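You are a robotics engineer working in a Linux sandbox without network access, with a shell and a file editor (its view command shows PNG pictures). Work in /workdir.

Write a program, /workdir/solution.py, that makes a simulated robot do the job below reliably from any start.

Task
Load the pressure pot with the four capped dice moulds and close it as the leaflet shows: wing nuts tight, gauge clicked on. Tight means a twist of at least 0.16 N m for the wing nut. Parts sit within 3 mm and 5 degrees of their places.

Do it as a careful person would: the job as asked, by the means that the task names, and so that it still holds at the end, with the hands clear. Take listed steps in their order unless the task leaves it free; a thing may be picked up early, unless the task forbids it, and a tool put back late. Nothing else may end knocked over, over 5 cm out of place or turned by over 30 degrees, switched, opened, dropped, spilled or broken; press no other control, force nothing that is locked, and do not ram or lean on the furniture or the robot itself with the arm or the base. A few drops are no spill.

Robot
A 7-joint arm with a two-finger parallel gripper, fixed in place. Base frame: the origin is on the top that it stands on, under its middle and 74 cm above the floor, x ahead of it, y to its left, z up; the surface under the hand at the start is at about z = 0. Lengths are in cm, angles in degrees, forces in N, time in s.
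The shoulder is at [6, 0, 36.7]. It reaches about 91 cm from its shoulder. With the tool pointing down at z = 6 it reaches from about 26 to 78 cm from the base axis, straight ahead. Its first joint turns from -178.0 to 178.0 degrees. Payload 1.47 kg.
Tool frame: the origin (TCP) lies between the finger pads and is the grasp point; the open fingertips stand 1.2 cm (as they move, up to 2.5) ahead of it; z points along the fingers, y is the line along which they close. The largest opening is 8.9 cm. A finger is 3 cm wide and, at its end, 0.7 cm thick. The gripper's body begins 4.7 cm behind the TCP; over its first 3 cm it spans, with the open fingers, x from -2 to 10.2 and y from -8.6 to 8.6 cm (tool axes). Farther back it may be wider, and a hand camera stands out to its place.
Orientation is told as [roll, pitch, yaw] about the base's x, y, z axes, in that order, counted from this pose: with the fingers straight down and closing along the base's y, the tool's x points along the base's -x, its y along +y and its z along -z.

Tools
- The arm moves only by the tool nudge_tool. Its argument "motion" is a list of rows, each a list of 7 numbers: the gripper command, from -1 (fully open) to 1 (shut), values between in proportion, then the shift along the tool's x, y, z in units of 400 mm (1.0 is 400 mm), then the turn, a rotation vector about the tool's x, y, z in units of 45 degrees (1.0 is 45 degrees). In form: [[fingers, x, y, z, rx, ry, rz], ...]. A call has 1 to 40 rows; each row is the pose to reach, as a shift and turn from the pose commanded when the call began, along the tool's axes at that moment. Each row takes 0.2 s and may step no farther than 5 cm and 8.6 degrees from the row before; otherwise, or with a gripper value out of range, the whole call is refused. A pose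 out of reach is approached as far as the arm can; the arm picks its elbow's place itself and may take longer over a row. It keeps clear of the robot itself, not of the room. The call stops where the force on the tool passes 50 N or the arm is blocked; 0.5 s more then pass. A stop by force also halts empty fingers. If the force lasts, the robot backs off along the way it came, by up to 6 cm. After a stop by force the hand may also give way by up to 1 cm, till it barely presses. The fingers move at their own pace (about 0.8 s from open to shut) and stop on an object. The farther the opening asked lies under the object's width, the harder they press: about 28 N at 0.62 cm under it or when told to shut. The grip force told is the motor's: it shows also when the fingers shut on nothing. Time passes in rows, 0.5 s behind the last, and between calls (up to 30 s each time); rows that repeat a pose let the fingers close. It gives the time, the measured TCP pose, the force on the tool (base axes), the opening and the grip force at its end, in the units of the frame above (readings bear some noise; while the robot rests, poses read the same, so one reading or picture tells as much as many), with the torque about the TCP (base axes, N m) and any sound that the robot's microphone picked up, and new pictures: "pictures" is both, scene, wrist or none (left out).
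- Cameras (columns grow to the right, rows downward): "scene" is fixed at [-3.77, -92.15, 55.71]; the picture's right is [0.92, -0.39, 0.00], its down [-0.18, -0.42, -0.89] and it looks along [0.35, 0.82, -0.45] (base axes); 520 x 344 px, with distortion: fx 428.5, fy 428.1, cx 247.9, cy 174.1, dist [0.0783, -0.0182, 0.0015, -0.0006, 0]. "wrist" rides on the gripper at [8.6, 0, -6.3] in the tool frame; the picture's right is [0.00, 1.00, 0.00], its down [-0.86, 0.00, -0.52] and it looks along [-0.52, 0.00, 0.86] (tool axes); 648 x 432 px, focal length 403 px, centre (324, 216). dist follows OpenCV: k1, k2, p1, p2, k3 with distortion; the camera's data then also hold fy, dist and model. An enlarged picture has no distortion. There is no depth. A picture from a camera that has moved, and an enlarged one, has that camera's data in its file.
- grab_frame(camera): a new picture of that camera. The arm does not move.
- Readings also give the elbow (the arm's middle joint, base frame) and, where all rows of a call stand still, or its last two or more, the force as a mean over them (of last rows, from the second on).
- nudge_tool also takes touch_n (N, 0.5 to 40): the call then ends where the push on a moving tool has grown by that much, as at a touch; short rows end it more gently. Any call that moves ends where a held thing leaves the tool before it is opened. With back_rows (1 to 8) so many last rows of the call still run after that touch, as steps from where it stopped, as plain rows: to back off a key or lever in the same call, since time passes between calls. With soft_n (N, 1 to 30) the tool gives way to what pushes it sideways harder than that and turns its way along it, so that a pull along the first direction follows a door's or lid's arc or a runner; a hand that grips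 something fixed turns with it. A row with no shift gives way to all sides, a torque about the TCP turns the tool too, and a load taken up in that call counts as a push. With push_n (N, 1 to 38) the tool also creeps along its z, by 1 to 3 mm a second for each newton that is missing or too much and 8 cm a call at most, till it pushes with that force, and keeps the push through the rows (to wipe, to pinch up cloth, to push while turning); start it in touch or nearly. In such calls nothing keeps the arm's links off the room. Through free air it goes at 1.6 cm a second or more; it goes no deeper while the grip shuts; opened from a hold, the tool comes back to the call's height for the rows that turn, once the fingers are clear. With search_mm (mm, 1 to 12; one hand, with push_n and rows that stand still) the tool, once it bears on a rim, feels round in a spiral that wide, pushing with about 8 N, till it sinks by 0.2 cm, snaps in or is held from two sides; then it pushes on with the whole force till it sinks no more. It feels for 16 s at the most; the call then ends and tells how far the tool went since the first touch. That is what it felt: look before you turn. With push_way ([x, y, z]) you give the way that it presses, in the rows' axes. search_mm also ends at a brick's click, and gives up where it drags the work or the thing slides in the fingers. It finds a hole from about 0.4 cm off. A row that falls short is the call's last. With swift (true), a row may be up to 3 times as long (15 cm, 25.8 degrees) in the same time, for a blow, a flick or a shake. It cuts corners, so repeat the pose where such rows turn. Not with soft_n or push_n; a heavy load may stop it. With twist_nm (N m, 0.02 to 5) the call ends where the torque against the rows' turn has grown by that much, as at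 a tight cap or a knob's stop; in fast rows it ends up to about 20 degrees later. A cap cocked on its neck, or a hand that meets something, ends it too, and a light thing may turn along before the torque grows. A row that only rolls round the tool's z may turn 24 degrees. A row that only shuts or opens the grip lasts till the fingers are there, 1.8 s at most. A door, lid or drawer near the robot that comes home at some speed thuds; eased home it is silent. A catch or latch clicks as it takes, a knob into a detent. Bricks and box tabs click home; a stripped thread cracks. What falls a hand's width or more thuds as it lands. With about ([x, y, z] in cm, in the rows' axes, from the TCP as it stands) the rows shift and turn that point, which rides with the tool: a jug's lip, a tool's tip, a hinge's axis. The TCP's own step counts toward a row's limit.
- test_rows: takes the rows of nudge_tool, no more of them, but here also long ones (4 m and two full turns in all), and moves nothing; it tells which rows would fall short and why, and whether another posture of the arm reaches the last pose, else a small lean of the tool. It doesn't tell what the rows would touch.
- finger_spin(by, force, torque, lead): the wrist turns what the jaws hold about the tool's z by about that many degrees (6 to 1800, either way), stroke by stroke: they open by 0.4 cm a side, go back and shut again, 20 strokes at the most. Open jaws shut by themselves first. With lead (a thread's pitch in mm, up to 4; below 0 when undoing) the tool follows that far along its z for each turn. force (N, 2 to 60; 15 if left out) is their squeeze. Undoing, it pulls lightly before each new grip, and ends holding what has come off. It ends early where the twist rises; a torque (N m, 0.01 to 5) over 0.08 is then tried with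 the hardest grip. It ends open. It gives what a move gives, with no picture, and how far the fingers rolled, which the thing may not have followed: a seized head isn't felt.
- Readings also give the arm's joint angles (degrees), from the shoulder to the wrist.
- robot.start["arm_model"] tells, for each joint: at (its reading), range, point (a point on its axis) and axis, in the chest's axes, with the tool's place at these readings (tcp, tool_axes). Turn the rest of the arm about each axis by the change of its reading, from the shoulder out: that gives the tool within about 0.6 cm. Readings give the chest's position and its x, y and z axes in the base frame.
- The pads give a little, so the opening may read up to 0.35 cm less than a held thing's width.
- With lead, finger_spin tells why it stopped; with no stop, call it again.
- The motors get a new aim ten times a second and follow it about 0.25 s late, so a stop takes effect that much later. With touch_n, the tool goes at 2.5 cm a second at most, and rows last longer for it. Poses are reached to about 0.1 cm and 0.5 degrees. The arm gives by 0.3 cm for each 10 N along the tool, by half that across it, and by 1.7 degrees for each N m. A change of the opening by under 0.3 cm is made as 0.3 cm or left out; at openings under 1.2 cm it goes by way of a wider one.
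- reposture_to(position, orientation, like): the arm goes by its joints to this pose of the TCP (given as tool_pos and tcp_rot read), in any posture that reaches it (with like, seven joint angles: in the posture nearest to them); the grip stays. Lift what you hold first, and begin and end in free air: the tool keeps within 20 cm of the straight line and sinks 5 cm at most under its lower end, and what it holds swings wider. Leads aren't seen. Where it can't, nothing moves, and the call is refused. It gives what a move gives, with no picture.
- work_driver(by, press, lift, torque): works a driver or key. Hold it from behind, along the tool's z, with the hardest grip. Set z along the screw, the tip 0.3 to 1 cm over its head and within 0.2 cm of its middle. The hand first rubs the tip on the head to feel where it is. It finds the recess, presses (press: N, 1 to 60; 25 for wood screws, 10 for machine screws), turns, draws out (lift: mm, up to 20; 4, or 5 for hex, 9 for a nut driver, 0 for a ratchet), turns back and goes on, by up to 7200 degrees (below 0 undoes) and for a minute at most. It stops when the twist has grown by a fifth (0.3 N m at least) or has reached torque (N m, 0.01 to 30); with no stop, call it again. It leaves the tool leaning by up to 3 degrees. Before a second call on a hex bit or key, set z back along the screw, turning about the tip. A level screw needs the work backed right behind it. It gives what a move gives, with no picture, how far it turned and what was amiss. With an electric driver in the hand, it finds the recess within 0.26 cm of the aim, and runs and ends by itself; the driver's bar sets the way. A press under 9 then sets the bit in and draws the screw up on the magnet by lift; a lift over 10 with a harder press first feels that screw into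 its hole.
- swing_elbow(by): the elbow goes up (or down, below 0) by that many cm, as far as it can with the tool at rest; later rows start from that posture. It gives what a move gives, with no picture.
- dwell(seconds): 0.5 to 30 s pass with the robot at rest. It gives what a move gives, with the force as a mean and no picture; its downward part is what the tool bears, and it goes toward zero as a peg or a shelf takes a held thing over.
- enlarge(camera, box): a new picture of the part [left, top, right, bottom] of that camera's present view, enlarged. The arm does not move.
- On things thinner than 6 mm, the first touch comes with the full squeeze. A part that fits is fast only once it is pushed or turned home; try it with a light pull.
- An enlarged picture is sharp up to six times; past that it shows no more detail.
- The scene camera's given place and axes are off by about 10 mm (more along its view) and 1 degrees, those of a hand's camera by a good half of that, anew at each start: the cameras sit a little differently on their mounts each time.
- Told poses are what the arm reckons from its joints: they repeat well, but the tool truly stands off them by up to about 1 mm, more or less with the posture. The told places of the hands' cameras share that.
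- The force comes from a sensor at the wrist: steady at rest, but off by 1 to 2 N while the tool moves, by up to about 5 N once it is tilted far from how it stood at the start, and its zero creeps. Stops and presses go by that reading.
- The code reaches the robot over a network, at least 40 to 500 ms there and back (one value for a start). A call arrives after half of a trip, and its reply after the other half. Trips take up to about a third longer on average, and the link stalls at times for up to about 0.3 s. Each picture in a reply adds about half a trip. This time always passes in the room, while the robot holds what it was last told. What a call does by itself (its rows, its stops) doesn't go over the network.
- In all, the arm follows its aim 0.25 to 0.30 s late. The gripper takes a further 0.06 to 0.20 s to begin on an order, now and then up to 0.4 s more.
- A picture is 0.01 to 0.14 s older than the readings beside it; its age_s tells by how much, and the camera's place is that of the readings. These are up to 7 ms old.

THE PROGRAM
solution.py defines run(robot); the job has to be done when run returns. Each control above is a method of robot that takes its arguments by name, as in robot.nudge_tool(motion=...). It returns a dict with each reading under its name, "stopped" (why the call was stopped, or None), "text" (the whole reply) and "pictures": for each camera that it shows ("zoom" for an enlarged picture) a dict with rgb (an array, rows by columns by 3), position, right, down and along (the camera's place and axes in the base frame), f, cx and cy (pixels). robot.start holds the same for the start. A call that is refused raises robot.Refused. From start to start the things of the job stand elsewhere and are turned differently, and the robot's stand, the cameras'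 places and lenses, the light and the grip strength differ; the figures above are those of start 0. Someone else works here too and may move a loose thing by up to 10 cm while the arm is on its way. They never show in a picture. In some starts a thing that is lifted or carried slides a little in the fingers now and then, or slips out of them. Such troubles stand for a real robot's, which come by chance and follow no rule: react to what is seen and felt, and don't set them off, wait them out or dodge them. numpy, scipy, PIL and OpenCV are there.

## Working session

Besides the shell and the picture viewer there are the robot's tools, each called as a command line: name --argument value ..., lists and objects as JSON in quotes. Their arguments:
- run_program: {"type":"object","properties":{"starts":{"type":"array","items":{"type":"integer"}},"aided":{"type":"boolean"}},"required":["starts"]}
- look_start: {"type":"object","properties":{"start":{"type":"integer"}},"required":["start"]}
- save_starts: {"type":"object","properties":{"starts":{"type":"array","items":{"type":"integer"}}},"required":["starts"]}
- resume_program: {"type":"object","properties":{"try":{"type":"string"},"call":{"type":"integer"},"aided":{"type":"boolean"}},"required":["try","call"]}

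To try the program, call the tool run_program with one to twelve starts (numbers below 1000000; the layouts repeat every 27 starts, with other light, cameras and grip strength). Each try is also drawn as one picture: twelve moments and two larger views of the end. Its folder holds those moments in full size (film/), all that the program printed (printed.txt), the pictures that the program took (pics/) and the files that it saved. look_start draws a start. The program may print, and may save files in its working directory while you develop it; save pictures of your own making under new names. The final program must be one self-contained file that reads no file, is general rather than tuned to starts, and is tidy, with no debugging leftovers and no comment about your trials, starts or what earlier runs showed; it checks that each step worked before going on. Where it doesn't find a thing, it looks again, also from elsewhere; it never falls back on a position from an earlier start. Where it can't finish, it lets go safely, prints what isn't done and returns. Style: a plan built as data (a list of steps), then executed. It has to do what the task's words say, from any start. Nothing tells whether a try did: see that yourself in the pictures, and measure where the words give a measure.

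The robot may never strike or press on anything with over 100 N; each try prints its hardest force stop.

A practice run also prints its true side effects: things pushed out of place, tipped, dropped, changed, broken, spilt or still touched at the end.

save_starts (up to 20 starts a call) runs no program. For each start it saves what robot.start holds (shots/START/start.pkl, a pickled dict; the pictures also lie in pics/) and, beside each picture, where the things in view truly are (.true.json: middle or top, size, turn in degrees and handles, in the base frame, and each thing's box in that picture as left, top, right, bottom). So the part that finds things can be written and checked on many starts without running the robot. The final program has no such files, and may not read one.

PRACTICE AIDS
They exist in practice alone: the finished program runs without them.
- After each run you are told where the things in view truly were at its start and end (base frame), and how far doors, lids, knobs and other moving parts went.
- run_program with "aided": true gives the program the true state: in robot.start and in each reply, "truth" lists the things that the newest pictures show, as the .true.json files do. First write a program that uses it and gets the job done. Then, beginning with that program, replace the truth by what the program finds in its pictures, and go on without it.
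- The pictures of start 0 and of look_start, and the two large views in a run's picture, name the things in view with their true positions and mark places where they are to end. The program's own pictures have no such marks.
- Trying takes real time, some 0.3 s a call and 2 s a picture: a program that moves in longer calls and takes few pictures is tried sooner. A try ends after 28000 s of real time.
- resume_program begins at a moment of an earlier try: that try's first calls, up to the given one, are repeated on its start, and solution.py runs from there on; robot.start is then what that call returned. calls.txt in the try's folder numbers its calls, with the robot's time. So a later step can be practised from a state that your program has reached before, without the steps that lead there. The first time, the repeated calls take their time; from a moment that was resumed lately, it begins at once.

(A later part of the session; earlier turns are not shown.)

```bash
cd /workdir; head -5 runs/040_start106/calls.txt | cut -c1-250; awk '{print $3,$4}' runs/040_start106/calls.txt | sort | uniq -c | sort -rn | head; ls runs/040_start106/pics | sed -n '1,12p'; sed -n 1735,1915p solution.py
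```

```text
1 1.1 s dwell
2 1.3 s grab_frame
3 3.5 s reposture_to
4 5.7 s reposture_to
5 6.9 s dwell
   2436 s nudge_tool
    635 s reposture_to
    295 s dwell
    286 s enlarge
     96 s grab_frame
     92 s test_rows
000_scene.json
000_scene.png
000_wrist.json
000_wrist.png
002_wrist.json
002_wrist.png
007_wrist.json
007_wrist.png
010_wrist.json
010_wrist.png
015_wrist.json
015_wrist.png
        arm.free = arm.move(shift(*way + up) @ stance.pose, 2.0, touch_n=10)["tool_pos"]

    def _own_view(self):
        return self.arm.close_up(self.arm.load.skin, 1.2).from_hand()

    def _note_grip(self):
        """Notes how the held thing looks in the fingers, to tell later whether it has slid."""
        self.gripped = refine(replace(self.arm.held), [self._own_view()], (), IN_HAND)

    def watch(self):
        """Looks whether the held thing has slid in the fingers; if so, notes how it lies now."""
        before, view = self.gripped, self._own_view()
        seen = refine(replace(before), [view], (), IN_HAND)
        if seen.score < 0.8 * before.score:
            middle = shift(*before.middle)
            for tip, spin in sorted(itertools.product(range(-30, 31, 10), (0, -9, 9)), key=np.linalg.norm):
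                other = Thing(before.shape, middle @ turn(Y, tip) @ turn(Z, spin) @ inverse(middle) @ before.pose)
                refine(other, [view], (), (0.6, 0.1, 0.6, 0.3, 10, 10), (1.5, *FINE))
                seen = other if other.score > seen.score + 0.05 else seen
        slide = seen.pose @ inverse(before.pose)
        slid = np.linalg.norm(seen.middle - before.middle) > 0.2 or np.abs(turn_vector(slide)).max() > 2.5
        if slid:
            self.arm.held.pose, self.gripped = slide @ self.arm.held.pose, seen
        return slid

    def carry(self, place):
        """Brings the held thing above a place, and gives the pose that it is to have there."""
        if not self.arm.go(place.poses(self.grasp.hold), self.bench.things()):
            raise Trouble("there is no way to its place")
        self.watch()
        return place.pose @ turn(Z, -self.grasp.side)

    def lower(self, pose, entry, play, force, jams):
        """Lowers the held thing to a pose in a hole or on a peg that begins so far above it.

        Where it lands on a rim, or so many times where it is wedged, it hops to the likeliest spot that is left,
        which lies the way the rim pushes it.
        """
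        arm, finds = self.arm, np.linalg.norm(HOPS - HOPS[:, None], axis=2) < play
        for hop in range(16):
            if hop % 5 == 3:
                arm.move(shift(z=2) @ arm.pose, 1.0)
            if not hop or hop % 5 == 3 and self.watch():
                goal = pose @ inverse(arm.held.pose)
                chance, hint = np.exp(-(HOPS ** 2).sum(1) / 0.03) + 0.01 * np.exp(-(HOPS ** 2).sum(1) / 0.2), 1
                if arm.move(shift(z=entry + 0.9) @ goal, touch_n=6)["stopped"]:
                    raise Trouble("something is in its way")
            aim = shift(*HOPS[(finds @ (chance * hint)).argmax()]) @ goal
            arm.move(shift(z=entry + 0.3) @ aim, 0.3, touch_n=6)
            arm.settle(shift(z=entry + 0.3) @ aim, 1)
            still = arm.lean()
            for _ in range(4):
                arm.move(shift(z=-0.3) @ aim, max(0.07, entry / 30), touch_n=force)
                push = arm.lean(0.12) - still
                landed, aside = (arm.pose - goal)[:3, 3], np.linalg.norm(push[:2])
                if push[2] > 1.5:
                    break
            if landed[2] < 0.1 + entry / 5:
                if aside < 1.5 or not jams:
                    return
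                jams -= 1
            chance[np.linalg.norm(HOPS - landed[:2], axis=1) < play] *= 0.15
            hint = np.exp(unit(HOPS - landed[:2]) @ unit(push[:2]) * np.clip(1.5 * aside - 0.6, 0, 3))
            arm.move(shift(z=0.3) @ arm.pose)
        raise Trouble("it does not go in")

    def release(self, spare, rise):
        """Lets go and lifts the hand clear."""
        arm, self.arm.held = self.arm, None
        arm.fingers(self.grasp.hold.grip.width + spare)
        arm.free = arm.move(shift(z=rise) @ arm.pose, 2.0)["tool_pos"]

    def set_down(self, place=None):
        """Stands the held thing on a free spot of the board."""
        arm, thing = self.arm, self.arm.load
        place = place or self.planner(thing).place(self.grasp.hold, self.spots(thing))
        if not place:
            raise Trouble("there is no room to set it down")
        pose = self.carry(place)
        thing.pose, thing.doubt = shift(z=BOARD_TOP - Thing(thing.shape, pose).skin[:, 2].min()) @ pose, 0.6
        goal = thing.pose @ inverse(arm.held.pose)
        arm.move(shift(z=1.2) @ goal, touch_n=5)
        with suppress(Slip):
            arm.move(shift(z=-0.4) @ goal, 0.15, touch_n=3)
        self.release(2.5, place.rise)
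        self.bench.loose.insert(0, thing)

    def stand_clear(self):
        """Leaves the hand empty and in free air; what cannot be carried to a free spot is lowered where it is."""
        arm = self.arm
        with suppress(Trouble, arm.robot.Refused):
            arm.withdraw()
            if arm.held:
                self.set_down()
        if arm.held:
            with suppress(Slip):
                arm.move(shift(z=-arm.load.skin[:, 2].min()) @ arm.pose, 1.0, touch_n=4)
            self.release(RELEASE, 5.0)

    def is_fast(self):
        """Tries with a light pull whether the held thing is caught."""
        arm, pose = self.arm, self.arm.pose
        arm.rest()
        arm.move(shift(z=0.7) @ pose, 0.07, touch_n=7)
        caught = bool(arm.reply["stopped"])
        arm.move(pose, 0.2, touch_n=10)
        return caught

    def _regrip(self, offset):
        """Opens clear of the wings, goes half a turn back and by an offset in the base frame, and shuts again."""
        arm = self.arm
        offset = arm.pose[:3, :3].T @ offset
        arm.asked = HUB.width + WING_ROOM
        rows = [arm.row()] * 2 + [arm.row(share * offset, -180 * share * Z) for share in (*np.linspace(0, 1, 9)[1:], 1)]
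        arm.asked = HUB.width - SQUEEZE
        arm.run(rows + [arm.row(offset, -180 * Z)] * 3)
        if arm.reply["stopped"] or arm.opening > arm.width + 0.4:
            raise Trouble("the jaws did not close on the nut")

    def _tighten(self, room, zero):
        """Turns slowly through the room that is left of a stroke; says whether the nut has become tight."""
        arm = self.arm
        for _ in range(30):
            twist = arm.twist() - zero
            if twist > TIGHT or room < (-25 if twist > 0.15 else 2):
                break
            room -= arm.roll(3, 1.5) if twist > 0.15 or arm.reply["stopped"] else arm.roll(min(room, 60), 2, twist_nm=0.2)
        return arm.twist() - zero > TIGHT

    def screw(self, place, height):
        """Screws the held nut down from so high over its seat till it is tight, in half turns that begin at a place."""
        arm = self.arm
        room = 90 - wrap(bearing((inverse(place.pose @ self.grasp.hold.pose) @ arm.pose)[:3, 0]) - 90)
        level, lowest, caught = arm.pose[2, 3], arm.pose[2, 3] - height, False
        zero, still = arm.twist(), arm.force
        for stroke in range(26):
            options = {} if caught else {"push_n": 5}
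            turned = arm.roll(room, 22.5, caught * PITCH_HALF, twist_nm=0.12, **options)
            if self._tighten(room - turned, zero):
                return
            room, pushed = 180, (arm.force - still)[:2]
            caught = caught or stroke % 2 and self.is_fast()
            level = max(lowest, level - PITCH_HALF * bool(caught))
            self._regrip(np.r_[0.01 * (pushed - pushed.clip(-3, 3)), level - arm.pose[2, 3]])
        raise Trouble("the nut does not get tight")

    def face(self, seat):
        """Turns the held gauge on its coupling till its dial reads as its seat wants it."""
        arm = self.arm
        for _ in range(3):
            self.watch()
            dial = read_dial(arm.load, [arm.close_up(arm.load.skin, 1.2)])
            off = bearing((inverse(seat) @ dial)[:3, 0])
            if abs(off) < 1.8:
                break
            arm.run([arm.row(angles=share * off * Z) for share in np.linspace(0.05, 1, 20)], twist_nm=0.3)

    def click(self, seat):
        """Pushes the held gauge home; says whether it has snapped in."""
        arm = self.arm
        self.face(seat)
        pose = arm.pose
        arm.move(shift(z=-1.1) @ pose, 0.1, touch_n=26)
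        arm.move(shift(z=0.03 * max(arm.force[2], 0)) @ arm.pose, 0.3)
        fast = self.is_fast()
        if not fast:
            self.face(seat)
        return fast

    def press(self, thing):
        """Presses on top of a thing with the shut fingers, from just above it."""
        arm, pose = self.arm, self.arm.pose
        arm.fingers(0)
        top = placed(pose, apply(thing.pose, (0, 0, thing.shape.height + tip_reach(0))))
        arm.move(shift(z=0.8) @ top, touch_n=6)
        arm.move(shift(z=-1.3) @ top, 0.1, touch_n=28)
        arm.move(pose)


# ---------------------------------------------------------------- the job
```

```bash
cd /workdir; python3 - <<'E'
import re
L=[l.split() for l in open('runs/040_start106/calls.txt')]
import os
pics=set(int(p.split('_')[0]) for p in os.listdir('runs/040_start106/pics'))
run=0;last=None
for l in L:
    n=int(l[0]);t=float(l[1])
    if t<1000 or t>2400: continue
    k=l[3]
    if k=='nudge_tool':
        run+=1; continue
    if run>=12: print('   ...',run,'nudges up to',n)
    run=0
    if k in('enlarge','grab_frame'): print(n,t,' '.join(l[3:])[:100])
E
cat runs/040_start106/pics/010_wrist.json; ls runs/040_start106/pics | sed -n '200,210p'; ls *.py
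```

```text
563 1021.5 enlarge
564 1021.8 enlarge
   ... 29 nudges up to 603
606 1145.1 grab_frame
611 1156.8 grab_frame
614 1163.0 enlarge
618 1169.0 enlarge
622 1176.0 enlarge
626 1184.3 enlarge
633 1203.9 enlarge
642 1216.9 enlarge
650 1228.9 enlarge
658 1241.7 enlarge
661 1245.0 enlarge
667 1255.8 enlarge
674 1264.7 enlarge
691 1299.3 enlarge
692 1299.6 enlarge
   ... 34 nudges up to 737
739 1424.3 grab_frame
743 1429.5 grab_frame
747 1438.0 enlarge
752 1447.0 enlarge
757 1457.1 enlarge
760 1460.8 enlarge
767 1473.0 enlarge
777 1486.8 enlarge
785 1498.6 enlarge
793 1512.0 enlarge
796 1515.3 enlarge
801 1522.2 enlarge
808 1531.2 enlarge
821 1557.6 enlarge
822 1557.9 enlarge
   ... 30 nudges up to 863
865 1682.2 grab_frame
871 1690.7 grab_frame
874 1695.4 enlarge
878 1700.6 enlarge
884 1709.3 enlarge
887 1713.0 enlarge
890 1717.0 grab_frame
896 1725.5 grab_frame
900 1732.9 enlarge
903 1736.6 enlarge
910 1755.6 enlarge
917 1765.0 enlarge
926 1778.9 grab_frame
930 1784.3 grab_frame
934 1792.3 enlarge
937 1796.5 enlarge
944 1809.3 enlarge
951 1818.2 enlarge
959 1835.3 grab_frame
962 1838.2 grab_frame
965 1841.8 grab_frame
969 1848.2 grab_frame
972 1851.3 grab_frame
975 1855.1 grab_frame
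978 1866.6 grab_frame
981 1870.0 grab_frame
984 1873.3 grab_frame
990 1882.3 grab_frame
994 1895.8 grab_frame
998 1905.3 grab_frame
1003 1924.3 enlarge
1007 1931.5 enlarge
1014 1945.1 enlarge
1021 1954.1 enlarge
1034 1973.9 enlarge
1035 1974.2 enlarge
   ... 32 nudges up to 1068
1068 2015.5 enlarge
   ... 61 nudges up to 1130
1130 2097.6 enlarge
   ... 55 nudges up to 1186
1186 2169.4 enlarge
   ... 30 nudges up to 1217
1222 2221.5 enlarge
1229 2233.8 grab_frame
1235 2242.1 grab_frame
1239 2249.8 enlarge
1244 2258.6 enlarge
1252 2274.8 enlarge
1259 2284.4 enlarge
1268 2299.1 enlarge
1269 2299.4 enlarge
   ... 38 nudges up to 1308
1308 2349.9 enlarge
{"position": [28.61, -38.92, 57.52], "right": [-0.8671, -0.4981, -0.0004], "down": [-0.4932, 0.8584, 0.1406], "along": [-0.0697, 0.122, -0.9901], "f": 402.7, "cx": 324.0, "cy": 216.0, "age_s": 0.04}1977_zoom.png
2040_zoom.json
2040_zoom.png
206_zoom.json
206_zoom.png
207_zoom.json
207_zoom.png
2083_zoom.json
2083_zoom.png
2093_wrist.json
2093_wrist.png
at.py
cal0.py
dev.py
e40.py
e41.py
e42.py
e43.py
e44.py
e45.py
e46.py
e47.py
e48.py
e49.py
e50.py
e51.py
e52.py
e53.py
e54.py
e55.py
ed.py
final_v1.py
kin.py
kin0.py
lib.py
lib_old.py
meas.py
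mkres.py
mont.py
off.py
solution.py
t1.py
t10.py
t11.py
t12.py
t13.py
t14.py
t15.py
t16.py
t17.py
t18.py
t19.py
t2.py
t20.py
t21.py
t22.py
t23.py
t24.py
t25.py
t26.py
t27.py
t28.py
t3.py
t30.py
t31.py
t32.py
t33.py
t34.py
t35.py
t36.py
t37.py
t38.py
t39.py
t4.py
t40.py
t41.py
t42.py
t43.py
t44.py
t45.py
t46.py
t47.py
t48.py
t49.py
t5.py
t50.py
t51.py
t52.py
t53.py
t54.py
t55.py
t56.py
t57.py
t58.py
t59.py
t6.py
t7.py
t8.py
t9.py
tab.py
x1.py
x10.py
x2.py
x3.py
x4.py
x5.py
x6.py
x7.py
x8.py
x9.py
x_collect.py
```

```bash
cd /workdir; sed -n 482,668p solution.py; sed -n 1398,1640p solution.py
```

```text
class View:
    """A picture from the wrist camera. The mount is the camera's true pose within its told pose."""

    def __init__(self, picture, hand, mount):
        self.rgb = np.ascontiguousarray(picture["rgb"])
        self.told = np.eye(4)
        self.told[:3] = np.transpose([picture[key] for key in ("right", "down", "along", "position")])
        self.told[:3, :3] = Rotation.from_matrix(self.told[:3, :3]).as_matrix()
        self.focal, self.centre = picture["f"], np.array([picture["cx"], picture["cy"]]) - 0.5
        self.size = np.array(self.rgb.shape[1::-1])
        self.hand, self.mount = hand, mount
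        self._maps = {}

    @property
    def camera(self):
        return self.told @ self.mount

    @property
    def eye(self):
        return self.camera[:3, 3]

    def from_hand(self):
        """The same view, told in the tool frame."""
        view = copy.copy(self)
        view.told, view.hand = inverse(self.hand.pose) @ self.told, replace(self.hand, pose=np.eye(4))
        return view

    def project(self, points):
        local = apply(inverse(self.camera), points)
        return self.centre + self.focal * local[..., :2] / np.maximum(local[..., 2:], 1e-3)

    def scale(self, point):
        """Pixels per cm at a point."""
        return self.focal / max(apply(inverse(self.camera), point)[2], 1.0)

    def within(self, pixels, margin=3):
        return ((pixels > margin) & (pixels < self.size - 1 - margin)).all(-1)

    @cached_property
    def slopes(self):
        """The colour gradients along the columns and rows, in sixteenths of the picture's grain."""
        smooth = cv2.GaussianBlur(np.sqrt(self.rgb.astype(np.float32) + 16), (0, 0), 1.0)
        slopes = [cv2.Sobel(smooth, cv2.CV_32F, *order) for order in ((1, 0), (0, 1))]
        grain = np.median(np.linalg.norm(slopes[0][::3, ::3], axis=2)) + 0.12
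        return [np.rint(16 / grain * slope).astype(np.int16) for slope in slopes]

    def edge_maps(self, shrink):
        """For each of eight directions, how much (up to 255) each pixel of a shrunk picture looks like an edge across it."""
        if shrink not in self._maps:
            gx, gy = (cv2.GaussianBlur(slope.astype(np.float32), (0, 0), 0.7) / 13 for slope in self.slopes)
            xx, xy, yy = (np.einsum("ijk,ijk->ij", *pair) for pair in ((gx, gx), (gx, gy), (gy, gy)))
            strength, direction = np.hypot(xx - yy, 2 * xy), np.arctan2(2 * xy, xx - yy)
            reach, maps = np.ones((shrink | 1, shrink | 1), np.uint8), []
            for k in range(8):
                match = 255 * strength / (strength + 16) * np.maximum(np.cos(direction - k * np.pi / 4), 0) ** 2
                maps.append(cv2.GaussianBlur(cv2.dilate(match.astype(np.uint8), reach), (0, 0), 0.4 * shrink)[::shrink, ::shrink])
            self._maps[shrink] = np.pad(maps, ((0, 0), (SLIDE, SLIDE + 1), (SLIDE, SLIDE + 1)))
        return self._maps[shrink]

    def edges(self, thing, blockers):
        """The thing's edge points that show: their places, their pixels, and the normals and tints there."""
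        points, ways, tints = thing.shape.edges(apply(inverse(thing.pose), self.eye))
        points, ways = apply(thing.pose, points), ways @ thing.pose[:3, :3].T
        pixels = self.project(points)
        keep = self.within(pixels)
        for other in blockers:
            if other is not thing and keep.any() and self._in_line(other, thing):
                keep[keep] = ~other.hides(points[keep], self.eye)
        along = unit(self.project(points + 0.01 * ways) - pixels)
        return points[keep], pixels[keep], along[keep, ::-1] * (1, -1), tints[keep]

    def _in_line(self, other, thing):
        line = thing.middle - self.eye
        nearest = self.eye + line * np.clip((other.middle - self.eye) @ line / (line @ line), 0, 1)
        return np.linalg.norm(other.middle - nearest) < other.shape.radius + thing.shape.radius

    def seek(self, pixels, normals, tints, reach):
        """How far along each normal the best edge lies, and how clear it is."""
        offsets = np.linspace(-reach, reach, 2 * int(np.ceil(min(reach, 9) * 2)) + 1)
        tangents = normals[:, ::-1] * (-1, 1)
        across, along = 0, 0
        for aside in (-1.5, 0, 1.5):
            grid = ((pixels + aside * tangents)[:, None] + offsets[:, None] * normals[:, None]).astype(np.float32)
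            gx, gy = (cv2.remap(slope, grid, None, cv2.INTER_LINEAR) / 16 for slope in self.slopes)
            across = across + (gx * normals[:, :1, None] + gy * normals[:, 1:, None]) / 3
            along = along + (gx * tangents[:, :1, None] + gy * tangents[:, 1:, None]) / 3
        strength = np.linalg.norm(across, axis=2)
        pure = np.maximum(strength - 1.2 * np.linalg.norm(along, axis=2), 0)
        clear = pure ** 2 / (pure ** 2 + 6) * ((across * tints[:, None]).sum(2) >= 0)
        peak = np.zeros(strength.shape, bool)
        peak[:, 1:-1] = (strength[:, 1:-1] >= strength[:, :-2]) & (strength[:, 1:-1] > strength[:, 2:])
        merit = peak * clear * strength ** 0.25 * np.exp(-(offsets / reach) ** 2)
        rows, best = np.arange(len(pixels)), merit.argmax(1).clip(1, len(offsets) - 2)
        before, top, after = (strength[rows, best + k] for k in (-1, 0, 1))
        part = (0.5 * (after - before) / np.maximum(2 * top - before - after, 1e-6)).clip(-0.5, 0.5)
        return offsets[best] + part * (offsets[1] - offsets[0]), (clear * peak)[rows, best]

    def sweep(self, pixels, normals, scale, span):
        """Slides an outline over the picture, up to span cm: how well it fits at best, and by what shift."""
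        shrink = max(1, int(round(0.09 * scale)))
        pad = min(int(np.ceil(span * scale / shrink)), SLIDE)
        windows = sliding_window_view(self.edge_maps(shrink), (2 * pad + 1,) * 2, (1, 2))
        cells = np.round(pixels / shrink).astype(int) + SLIDE - pad
        bins = np.round(np.arctan2(normals[:, 1], normals[:, 0]) * 8 / np.pi).astype(int) % 8
        fits = windows[bins, cells[:, 1], cells[:, 0]].sum(0, np.int32) / (255 * len(pixels))
        row, column = np.unravel_index(fits.argmax(), fits.shape)
        return float(fits[row, column]), shrink * (np.array([column, row]) - pad)


FREE = (3, 3, 3, 40, 40, 40)
STANDING = (3, 3, 0.005, 0.01, 0.01, 40)
FINE = (0.25, 0.18, 0.12, 0.08, 0.06, 0.06)


def refine(thing, views, blockers=(), leeway=FREE, reaches=FINE, mount=False):
    """Pulls the thing's pose (and the camera's mount, if asked) onto the edges in the views.

    The leeway says how far it may shift along and turn about the base's axes. Each reach is one round; in the
    long ones the outline slides as a whole. Sets the thing's score: the share of its edges that were found.
    """
    stiffness = 1 / np.r_[leeway[:3], np.radians(leeway[3:]), np.array([0.6] * 3 + [0.012] * 3) * (mount or 1e-6)] ** 2
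    moved, thing.score = np.zeros(12), 0.0
    for reach in reaches:
        rows, misses, weights, found, total = [], [], [], 0.0, 0
        for view in views:
            points, pixels, normals, tints = view.edges(thing, [*blockers, view.hand])
            if len(points) < 10:
                continue
            scale = view.scale(thing.middle)
            if reach > 0.45:
                fit, slide = view.sweep(pixels, normals, scale, reach)
                offsets, clear = normals @ slide, np.full(len(points), fit)
                found += clear.sum()
            else:
                offsets, clear = view.seek(pixels, normals, tints, max(reach * scale, 2.5))
                found += (clear * np.exp(-(offsets / max(1.5, 0.05 * scale)) ** 2)).sum()
            local = apply(inverse(view.camera), points)
            pull = np.c_[normals, -(normals * local[:, :2]).sum(1) / local[:, 2]] * view.focal / local[:, 2:] / scale
            push = pull @ view.camera[:3, :3].T
            rows.append(np.c_[push, np.cross(points - thing.middle, push), -pull, -np.cross(local, pull)])
            misses.append(offsets / scale)
            weights.append(clear / (0.03 + 0.5 / scale) ** 2 / max(1, len(points) / 60))
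            total += len(points)
        if not rows:
            break
        rows, misses, weights = np.vstack(rows), np.concatenate(misses), np.concatenate(weights)
        if reach > 0.45:
            rows[:, 3:6], weights = 0, weights / 100
        step = np.zeros(12)
        for _ in range(4):
            trust = weights / (1 + ((misses - rows @ step) / (0.4 * reach)) ** 2)
            step = np.linalg.solve(rows.T @ (rows * trust[:, None]) + np.diag(stiffness),
                                   rows.T @ (trust * misses) - stiffness * moved)
        moved += step
        middle = thing.middle
        thing.pose = shift(*middle + step[:3]) @ turn(step[3:6], np.degrees(1)) @ shift(*-middle) @ thing.pose
        if mount:
            views[0].mount[:] = views[0].mount @ placed(turn(step[9:], np.degrees(1)), step[6:9])
        thing.score = found / total
    return thing


def locate(shape, views, middle, attitudes, blockers=(), span=1.0, leeway=FREE, tries=3):
    """The best fit of a shape whose middle is near a point and whose attitude is near one of those given."""
    things = [Thing(shape, placed(attitude, middle - attitude[:3, :3] @ shape.middle)) for attitude in attitudes]
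    for thing in things:
        refine(thing, views, blockers if len(things) < 40 else [], leeway, [span])
    things.sort(key=lambda thing: -thing.score)
    return max((refine(thing, views, blockers, leeway) for thing in things[:tries]), key=lambda thing: thing.score)


@lru_cache
def attitudes(shape, tilts):
    """Attitudes with these tilts, close enough together for a fit to find any between them."""
    step = {NUT: 20, POT: 6, COVER: 10, CARRIER: 15, GAUGE: 360}.get(shape, 30)
    spins = range(0, int(shape.period), step) if shape.period else [0]
    return [turn(Z, heading) @ turn(Y, tilt) @ turn(Z, spin) for tilt in tilts for spin in spins
            for heading in np.linspace(0, 360, max(1, int(360 / min(step, 30) * np.sin(np.radians(tilt)))), endpoint=False)]

# ---------------------------------------------------------------- moving the arm

CAMERA = np.array([8.61, 0.0, -6.3])
HAND_BULK = np.array([(9.3, 0, -7.8, 1), (0, 0, -10, 1), (0, 2.5, -6, 1), (0, -2.5, -6, 1)])
LOOSE_TOP = 5.5
COLUMN = Thing(Shape("arm's column", [Tube(6.0, 10, 44, at=(6, 0))]), np.eye(4))


class Bench:
    """What is known of the things on the table, and the looking that keeps it true."""

    def __init__(self, arm, needed):
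        self.arm = arm
        self.needed = needed
        self.board = None
        self.room = [TABLE, STAND]
        self.seated = {}
        self.loose = []
        self.false = []
        self.surveys = 0

    @property
    def pot(self):
        return self.seated["pot"]

    @property
    def anchor(self):
        """The part of the pot that shows best where it stands."""
        return self.seated.get("cover", self.pot)

    def things(self, *but):
        return [thing for thing in self.room + [*self.seated.values()] + self.loose if thing not in but]

    def carry_along(self, thing, pose):
        """Moves all seated parts with one of them."""
        change = pose @ inverse(thing.pose)
        for part in self.seated.values():
            part.pose = change @ part.pose

    def look(self, points, distance, earlier=(), leans=(8, 25, 40, 55), margin=1.5, through=()):
        """A view of some points from a free spot, well aside of the earlier views; None if there is no such spot."""
        arm, things, middle = self.arm, self.things(), (points.min(0) + points.max(0)) / 2
        blockers = [thing for thing in things + [COLUMN] if thing not in through and thing is not TABLE]

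        def costs(pose, lean, farther):
            eye = (pose @ arm.camera)[:3, 3]
            spread = min([40] + [angle_between(eye - middle, view.eye - middle) for view in earlier])
            yield (40 - spread) / 10 + lean / 80 + farther / 4
            yield 6 * np.any([thing.hides(points, eye) for thing in blockers], axis=0).mean()
            yield 0 if clearance(apply(pose, arm.body()), things + [COLUMN]) > 2.5 else np.inf
            strains, ways = chains([pose], things)
            yield (strains / 3 + np.abs(ways[:, 0] - arm.joints).max(1, initial=0) / 120).min(initial=np.inf)

        aims = {(heading, lean, farther): arm.aim(middle, distance + farther, heading, lean)
                for heading in range(0, 360, 30) for lean in leans for farther in (0, 5, 10, 16)}
        for _ in range(4):
            key = cheapest([(key, costs(pose, *key[1:])) for key, pose in aims.items()])
            if key is None:
                break
            if arm.go([aims.pop(key)], things):
                return arm.close_up(points, margin)
        return None

    def looks(self, thing, count, distance=None, views=(), **options):
        """So many views of a thing from different sides."""
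        views, points = list(views), thing.skin[thing.shape.skin[:, 2] > 0.4 * thing.shape.height]
        distance = distance or 18 + thing.shape.radius
        through = [other for other in self.things() if other is thing or other.doubt and apart(other.pose, thing.pose) < 3]
        for _ in range(count):
            views += filter(None, [self.look(points, distance, views, through=through, **options)])
        return views

    def _sweep(self):
        """Views from high up, all round the robot."""
        views = []
        for azimuth in np.arange(-120, 81, 40) + (0, 20, 10, -10)[self.surveys % 4]:
            pose = self.arm.aim(apply(shift(SHOULDER[0]) @ turn(Z, azimuth), 37 * X), 58, azimuth + 180, 8)
            if self.arm.go([pose], self.things() + [HEADROOM] * (not self.board)):
                views.append(self.arm.view())
        if not views:
            raise Trouble("there is no way to look over the table")
        return views

    def _chart_room(self, views):
        self.board = find_board(views) or self.board
        if not self.board:
            raise Trouble("the board is not in sight")
        self.room = [TABLE, STAND, self.board, *find_room(views, self.board)]
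        return gap_chart(self.board, 0.5) < 20

    def _fit_pot(self, views, mount=False):
        """Notes where the views show the pot, if they show it clearly; says whether they do."""
        anchor, blockers = replace(self.anchor), self.things(self.anchor)
        refine(anchor, views, blockers, STANDING, (2, 0.6, 0.3, 0.3, *FINE), mount)
        turned = [refine(replace(anchor, pose=anchor.pose @ turn(Z, angle)), views[-4:], blockers, SHIFTED, [0.2])
                  for angle in range(-44, 45, 2)]
        anchor = refine(max(turned, key=lambda fit: fit.score), views, blockers, STANDING, mount=mount)
        if anchor.score > GOOD_FIT:
            self.carry_along(self.anchor, anchor.pose)
        return anchor.score > GOOD_FIT

    def _find_pot(self, views, area):
        """Finds the pot, and at first from close views of it how the camera truly sits on the hand."""
        first = not self.seated
        like = self.board.pose @ turn(Z, -90) if first else self.anchor.pose
        shape, level = (POT, BOARD_TOP) if first else (self.anchor.shape, like[2, 3])
        found = find_round(shape, views, self.room, area, level)
        if not found:
            raise Trouble("the pot is not in sight")
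        self.seated.setdefault("pot", replace(found, doubt=0.0))
        self.carry_along(self.anchor, aligned(found.pose, like, POT.period))
        close = self.looks(self.anchor, 4, 27, leans=(15, 35, 50), margin=50)
        clear = self._fit_pot(views + close, first)
        if clear and first:
            for x, y in STUDS[::2]:
                rim = apply(self.pot.pose, [(0.8 * x, 0.8 * y, STUD_TOP), (x, y, POT_GASKET)])
                close += filter(None, [self.look(rim, 17, close[4:], (25, 40), 50, [self.pot])])
            clear = self._fit_pot(views + close, first)
        self.carry_along(self.anchor, aligned(self.anchor.pose, like, POT.period))
        if not clear:
            if first:
                self.seated.clear()
            raise Trouble("the pot is not clearly seen")
        return close

    def follow_pot(self):
        """Notes whether the pot has shifted or turned; the table is searched anew if it is not about there."""
        if not self.seated or not self._fit_pot(self.looks(self.anchor, 2, 27, leans=(8, 25), margin=50)):
            self.survey()

    def pot_stands(self, view, *blockers):
        """Whether a view shows the pot where it is known to be."""
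        seen = refine(replace(self.anchor), [view], self.things(self.anchor, TABLE) + list(blockers), SHIFTED)
        return seen.score > 0.3 and apart(seen.pose, self.anchor.pose) < 0.45

    def survey(self):
        """Looks the whole table over and notes anew where all things are."""
        self.surveys += 1
        views = self._sweep()
        close = self._find_pot(views, self._chart_room(views))
        for end in (-1, 1):
            spot = apply(self.board.pose, [(-4, end * 44, BOARD_TOP)])
            views += filter(None, [self.look(spot, 48, leans=(8, 25), margin=100)])
        area = self._chart_room(views + close)
        self.loose = []
        for shape in (COVER, CARRIER, MOULD, CAP, GAUGE, NUT):
            missing = self.needed[shape] - sum(part.shape is shape for part in self.seated.values())
            if missing:
                self.loose += self._search(shape, missing, views + close, area)

    def _unclaimed(self, shape, area, things, z):
        """The part of an area that no known thing takes up and where this shape was not sought in vain."""
        area = area & np.all([gap_chart(thing, z) > 0.8 for thing in things], 0)
        return area & np.all([np.linalg.norm(GRID - place, axis=2) > 1.5 for other, place in self.false if other is shape], 0)

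    def _search(self, shape, count, views, area):
        """The likeliest places of so many things of a shape on the table."""
        blockers = self.things(TABLE, self.board)
        area = self._unclaimed(shape, area & (np.linalg.norm(GRID - self.pot.pose[:2, 3], axis=2) > 8), blockers, 2.0)
        found = find_round(shape, views, blockers, area) if shape in RIMS else None
        if found and found.score > GOOD_FIT:
            return [found]
        return [] if shape in (COVER, CARRIER) else find_rough(shape, views, blockers, area, count)

    def _search_pot(self, shape):
        """The likeliest places of a thing that has fallen into the pot or onto its cover."""
        views = self.looks(self.anchor, 3, 27, leans=(8, 15), margin=50)
        level = self.pot.pose[2, 3] + (COVER_LEVEL if "cover" in self.seated else POT_FLOOR + MOULD.height / 2)
        others = [part for part in self.seated.values() if part.shape is shape or "cover" in self.seated]
        area = self._unclaimed(shape, np.linalg.norm(GRID - self.pot.pose[:2, 3], axis=2) < 10, others, level + 1.2)
        return find_rough(shape, views, [], area, 2, level)

    def fit(self, thing, views, span):
        """The thing's pose as the views show it: resting on the board or the table, or any other way."""
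        shape, blockers, fits = thing.shape, self.things(thing, TABLE), []
        blockers = [other for other in blockers if not other.doubt or apart(other.pose, thing.pose) > 3]
        for tilts, tries in (((0,), 3), ((25, 50, 90, 120, 180), 12)):
            free = locate(shape, views, thing.middle, [thing.pose, *attitudes(shape, tilts)], blockers, span, tries=tries)
            depths = np.array([BOARD_TOP, 0.0]) - free.skin[:, 2].min()
            free.pose = shift(z=depths[depths < 0.3].max(initial=0)) @ free.pose
            fits.append((free.score, free))
            for rest in (rested(free, level) for level in (BOARD_TOP, 0.0)):
                if abs(rest.middle[2] - free.middle[2]) < 0.7:
                    near = np.linalg.norm(rest.skin - free.skin, axis=1).max() < 0.25
                    spins = [spin @ rest.pose for spin in attitudes(shape, (0,))]
                    rest = locate(shape, views, rest.middle, spins, blockers, span / 2, STANDING)
                    fits.append((rest.score + (0.2 if near else 0.07), rest))
            if max(fit.score for _, fit in fits) > 0.66 or shape in (COVER, CARRIER):
                break
        return max(fits, key=lambda fit: fit[0] - 0.3 * (clearance(fit[1].skin, [TABLE, self.board]) < -0.5))[1]

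    def inspect(self, thing):
        """Looks closely at a loose thing and notes its pose; gives the views, or None if it is not there."""
        views = self.looks(thing, 2, margin=2.0)
        fit = self.fit(thing, views, 2.0) if views else thing
        known = any(part.shape is thing.shape and np.linalg.norm(part.middle - fit.middle) < 1.5 for part in self.seated.values())
        if not views or known or fit.score < GOOD_FIT or clearance(fit.skin, [TABLE, *self.seated.values()]) < -0.5:
            self.loose.remove(thing)
            self.false.append((thing.shape, thing.middle[:2]))
            return None
        thing.pose, thing.doubt, thing.score = fit.pose, 0.0, fit.score
        if thing.shape is GAUGE and tilt_of(thing.pose) < 20:
            thing.pose = read_dial(thing, views)
        self.loose = [other for other in self.loose if other is thing or apart(other.pose, thing.pose) > 2.5]
        return views

    def find(self, shape):
        """A loose thing of this shape, seen closely, and the views of it. The table is searched anew if need be."""
        self.arm.fingers(FULL_OPEN)
        for search in range(4):
            if search == 2 and shape not in (COVER, CARRIER):
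                self.loose += self._search_pot(shape)
            elif search:
                self.survey()
            for thing in [thing for thing in self.loose if thing.shape is shape]:
                views = thing in self.loose and self.inspect(thing)
                if views:
                    return thing, views
        self.false = []
        raise Trouble(f"no {shape.name} is in sight")

    def note_fall(self, thing):
        """Notes that a thing has fallen, onto whatever lies under it."""
        below = thing.middle - np.outer(np.arange(0, thing.middle[2] + 0.2, 0.1), Z)
        gaps = np.min([other.gap(below) for other in self.things()], 0)
        self.loose.insert(0, Thing(thing.shape, placed(upright(thing.pose), below[np.argmax(gaps < 0.05)]), 1.0))

    def free_spot(self, thing):
        """A place on the board with room all round it and in easy reach."""
        shape, near = thing.shape, thing.middle
        half = self.board.shape.skin.max(0) - min(shape.radius + 1.5, 7)
        spots = apply(self.board.pose, [(x, y, BOARD_TOP) for x in np.arange(-half[0], half[0], 1.5)
                                        for y in np.arange(-half[1], half[1], 1.5)])
        room = np.min([other.gap(spots + height * Z) for other in self.things(TABLE, self.board, thing) for height in (1, 7)], 0)
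        reach = np.linalg.norm(spots[:, :2] - SHOULDER[:2], axis=1)
        cost = (np.maximum(shape.radius + 8 - room, 0) + np.maximum(np.abs(reach - 42) - 9, 0) / 2
                + np.linalg.norm(spots - near, axis=1) / 30)
        return shift(*spots[cost.argmin()])


# ---------------------------------------------------------------- picking and placing

SQUEEZE = 0.8
PITCH_HALF = 0.06
TIGHT = 0.35
IN_HAND = (0.5, 0.2, 0.5, 0.3, 10, 10)
HOPS = np.array([(x, y) for x in np.arange(-0.6, 0.61, 0.05) for y in np.arange(-0.6, 0.61, 0.05)])
```

```bash
cd /workdir; python3 - <<'E'
from PIL import Image, ImageDraw
import os
P='runs/040_start106/pics/'
names=['821_zoom','822_zoom','865_wrist','871_wrist','874_zoom','878_zoom','884_zoom','887_zoom','890_wrist','896_wrist','900_zoom','903_zoom']
W,H=420,300
im=Image.new('RGB',(W*4,H*3))
for i,n in enumerate(names):
    f=P+n+'.png'
    if not os.path.exists(f): print('missing',n); continue
    a=Image.open(f).convert('RGB'); a.thumbnail((W,H))
    ImageDraw.Draw(a).text((4,4),n,fill=(255,255,0))
    im.paste(a,((i%4)*W,(i//4)*H))
im.save('m106.png')
E
```

```text
missing 821_zoom
missing 822_zoom
missing 865_wrist
missing 871_wrist
missing 874_zoom
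missing 884_zoom
missing 887_zoom
missing 890_wrist
missing 896_wrist
missing 900_zoom
missing 903_zoom
```

View /workdir/m106.png

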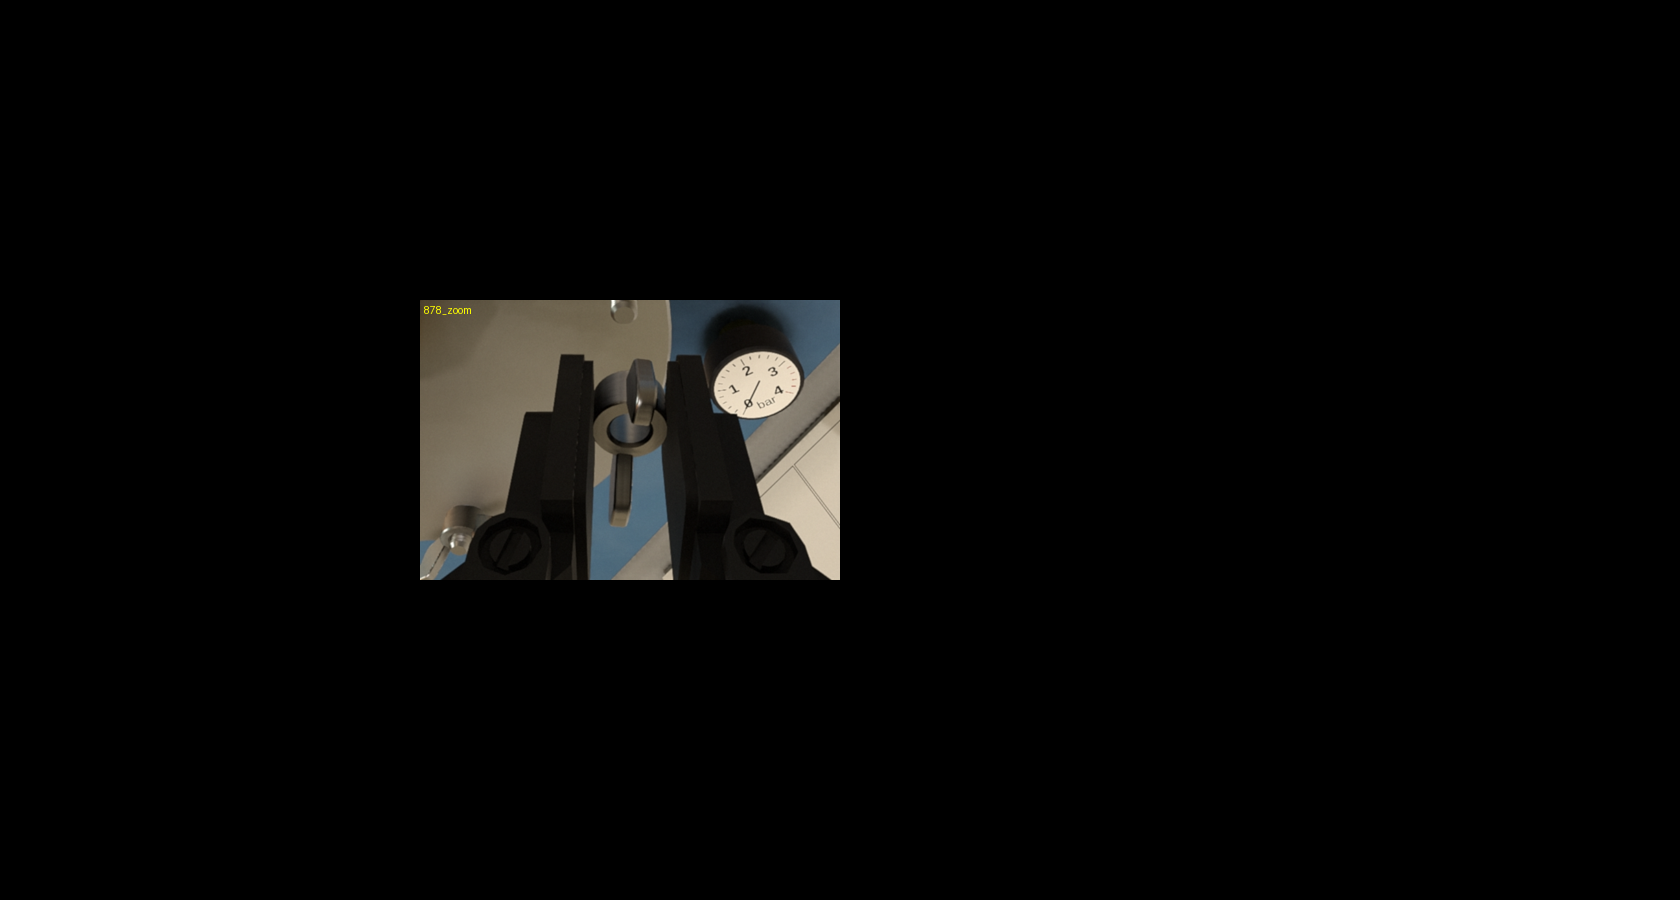

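```bash
cd /workdir; cat > m106.py <<'E'
from PIL import Image, ImageDraw
import os
D='runs/040_start106/'
L=[l.split() for l in open(D+'calls.txt')]
calls=[int(l[0]) for l in L if l[3] in('enlarge','grab_frame')]
pics=sorted([p for p in os.listdir(D+'pics') if p.endswith('png') and not p.startswith('000')],key=lambda p:int(p.split('_')[0]))
print(len(calls),len(pics))
M=dict(zip(calls,pics))
if __name__=='__main__':
    names=[821,822,865,871,874,878,884,887,890,896,900,903,910,917,1034,1068]
    W,H=400,270
    im=Image.new('RGB',(W*4,H*4))
    for i,n in enumerate(names):
        a=Image.open(D+'pics/'+M[n]).convert('RGB'); a.thumbnail((W,H))
        ImageDraw.Draw(a).text((4,4),f'{n} {M[n]}',fill=(255,255,0))
        im.paste(a,((i%4)*W,(i//4)*H))
    im.save('m106.png')
E
python3 m106.py
```

```text
382 382
```

View /workdir/m106.png

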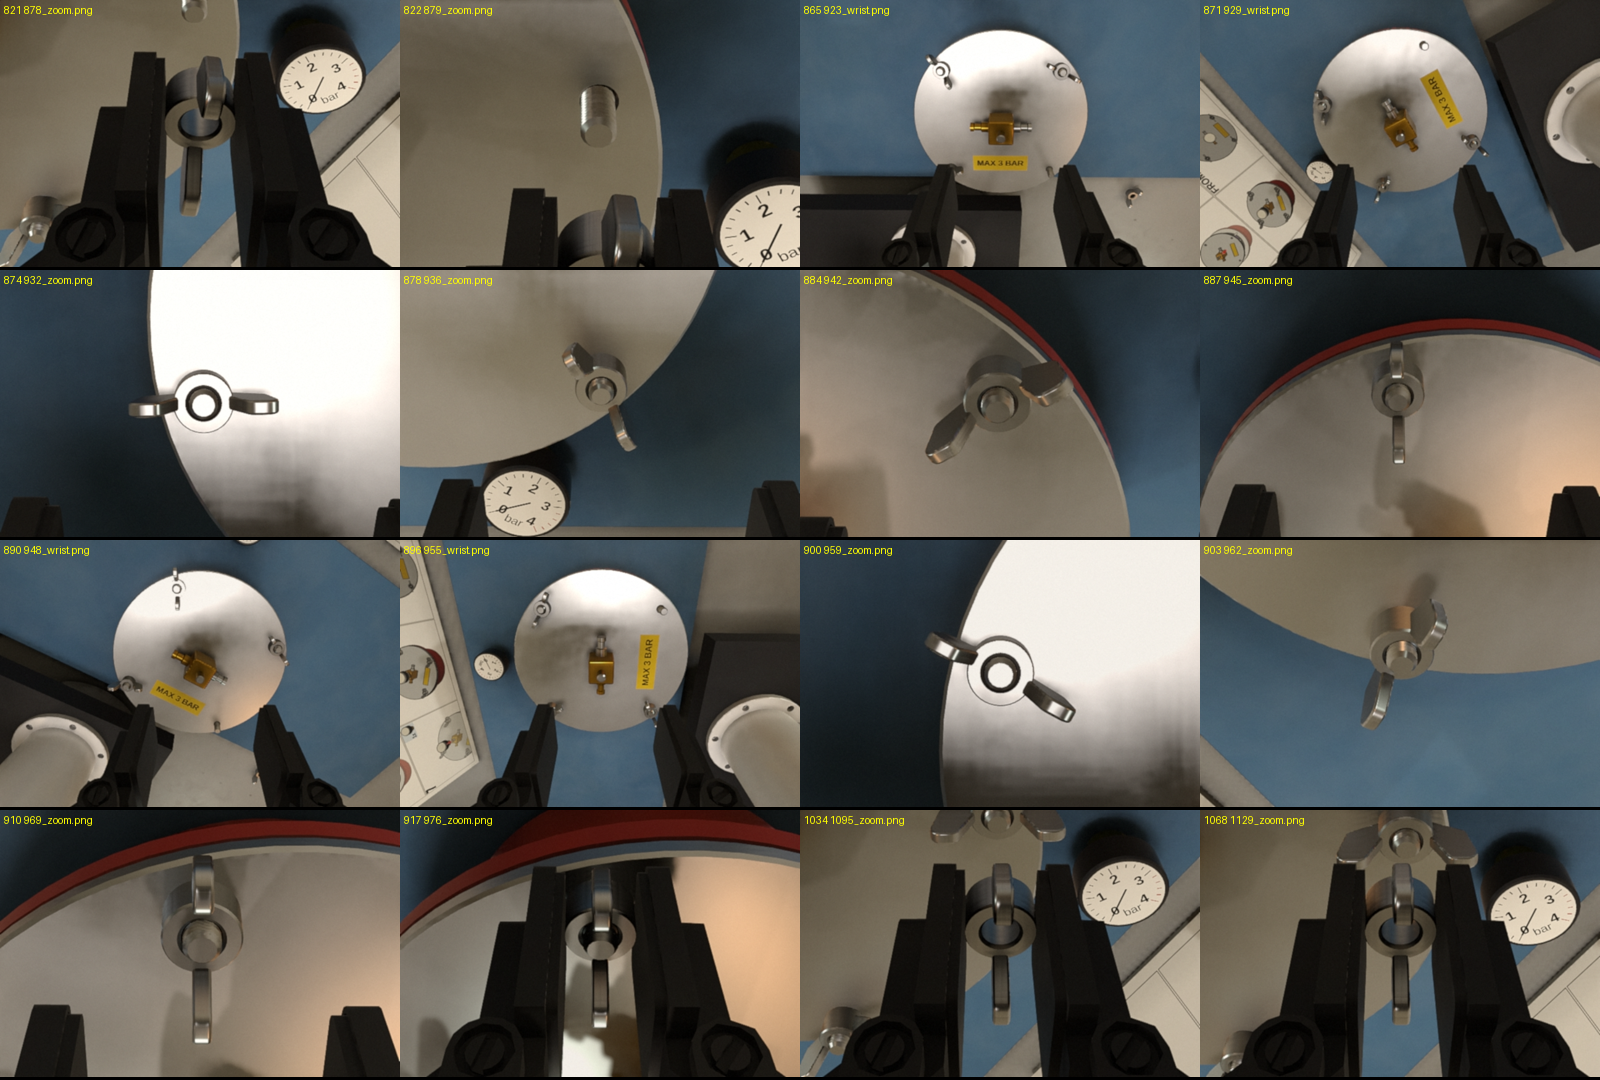

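```bash
cd /workdir; nproc; for d in runs/040_start* runs/037_start*; do echo "$d calls=$(wc -l < $d/calls.txt) first=$(stat -c %y $(ls -tr $d/pics/*.png | head -1) | cut -c12-19) last=$(stat -c %y $(ls -tr $d/pics/*.png | tail -1) | cut -c12-19) sol=$(stat -c %y $d/solution.py | cut -c12-19) film=$(stat -c %y $d/film.png | cut -c12-19)"; done; cat build.sh; ls src* -d; ls src
```

```text
2
runs/040_start100 calls=1162 first=00:00:00 last=00:00:00 sol=02:54:52 film=00:00:00
runs/040_start101 calls=1227 first=00:00:00 last=00:00:00 sol=02:55:50 film=00:00:00
runs/040_start102 calls=1144 first=00:00:00 last=00:00:00 sol=02:55:23 film=00:00:00
runs/040_start103 calls=1097 first=00:00:00 last=00:00:00 sol=02:55:54 film=00:00:00
runs/040_start104 calls=1077 first=00:00:00 last=00:00:00 sol=02:54:53 film=00:00:00
runs/040_start105 calls=1065 first=00:00:00 last=00:00:00 sol=02:54:49 film=00:00:00
runs/040_start106 calls=3840 first=00:00:00 last=00:00:00 sol=02:55:51 film=00:00:00
runs/040_start107 calls=1174 first=00:00:00 last=00:00:00 sol=02:55:23 film=00:00:00
runs/040_start108 calls=1264 first=00:00:00 last=00:00:00 sol=02:55:21 film=00:00:00
runs/040_start109 calls=1061 first=00:00:00 last=00:00:00 sol=02:55:51 film=00:00:00
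runs/040_start110 calls=1210 first=00:00:00 last=00:00:00 sol=02:55:18 film=00:00:00
runs/040_start111 calls=1239 first=00:00:00 last=00:00:00 sol=02:54:54 film=00:00:00
runs/037_start54 calls=1169 first=00:00:00 last=00:00:00 sol=23:44:17 film=00:00:00
runs/037_start56 calls=1227 first=00:00:00 last=00:00:00 sol=23:42:57 film=00:00:00
runs/037_start61 calls=1252 first=00:00:00 last=00:00:00 sol=23:43:30 film=00:00:00
runs/037_start69 calls=1378 first=00:00:00 last=00:00:00 sol=23:42:56 film=00:00:00
runs/037_start71 calls=1438 first=00:00:00 last=00:00:00 sol=23:44:16 film=00:00:00
runs/037_start74 calls=1228 first=00:00:00 last=00:00:00 sol=23:43:28 film=00:00:00
runs/037_start79 calls=1325 first=00:00:00 last=00:00:00 sol=23:44:19 film=00:00:00
runs/037_start80 calls=1549 first=00:00:00 last=00:00:00 sol=23:43:28 film=00:00:00
runs/037_start85 calls=1361 first=00:00:00 last=00:00:00 sol=23:43:31 film=00:00:00
runs/037_start86 calls=1111 first=00:00:00 last=00:00:00 sol=23:44:20 film=00:00:00
runs/037_start89 calls=1480 first=00:00:00 last=00:00:00 sol=23:42:56 film=00:00:00
runs/037_start92 calls=1309 first=00:00:00 last=00:00:00 sol=23:42:56 film=00:00:00
#!/bin/bash
# lib.py = all sources + debug; solution.py = lib + experiment file, or (no argument) the final program without DEV lines
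cd /workdir; cat src/[a-z]_*.py src/DEBUG.py > lib.py
if [ -n "$1" ]; then cat lib.py "$1" > solution.py; else cat src/[a-z]_*.py | grep -v '# DEV$' > solution.py; fi
src
src_bak32
src_bak37
src_bak51
src_bak55
DEBUG.py
a_head.py
b_shapes.py
c_kin.py
d_fit.py
e_arm.py
f_grasp.py
g_find.py
h_bench.py
i_hand.py
j_job.py
```

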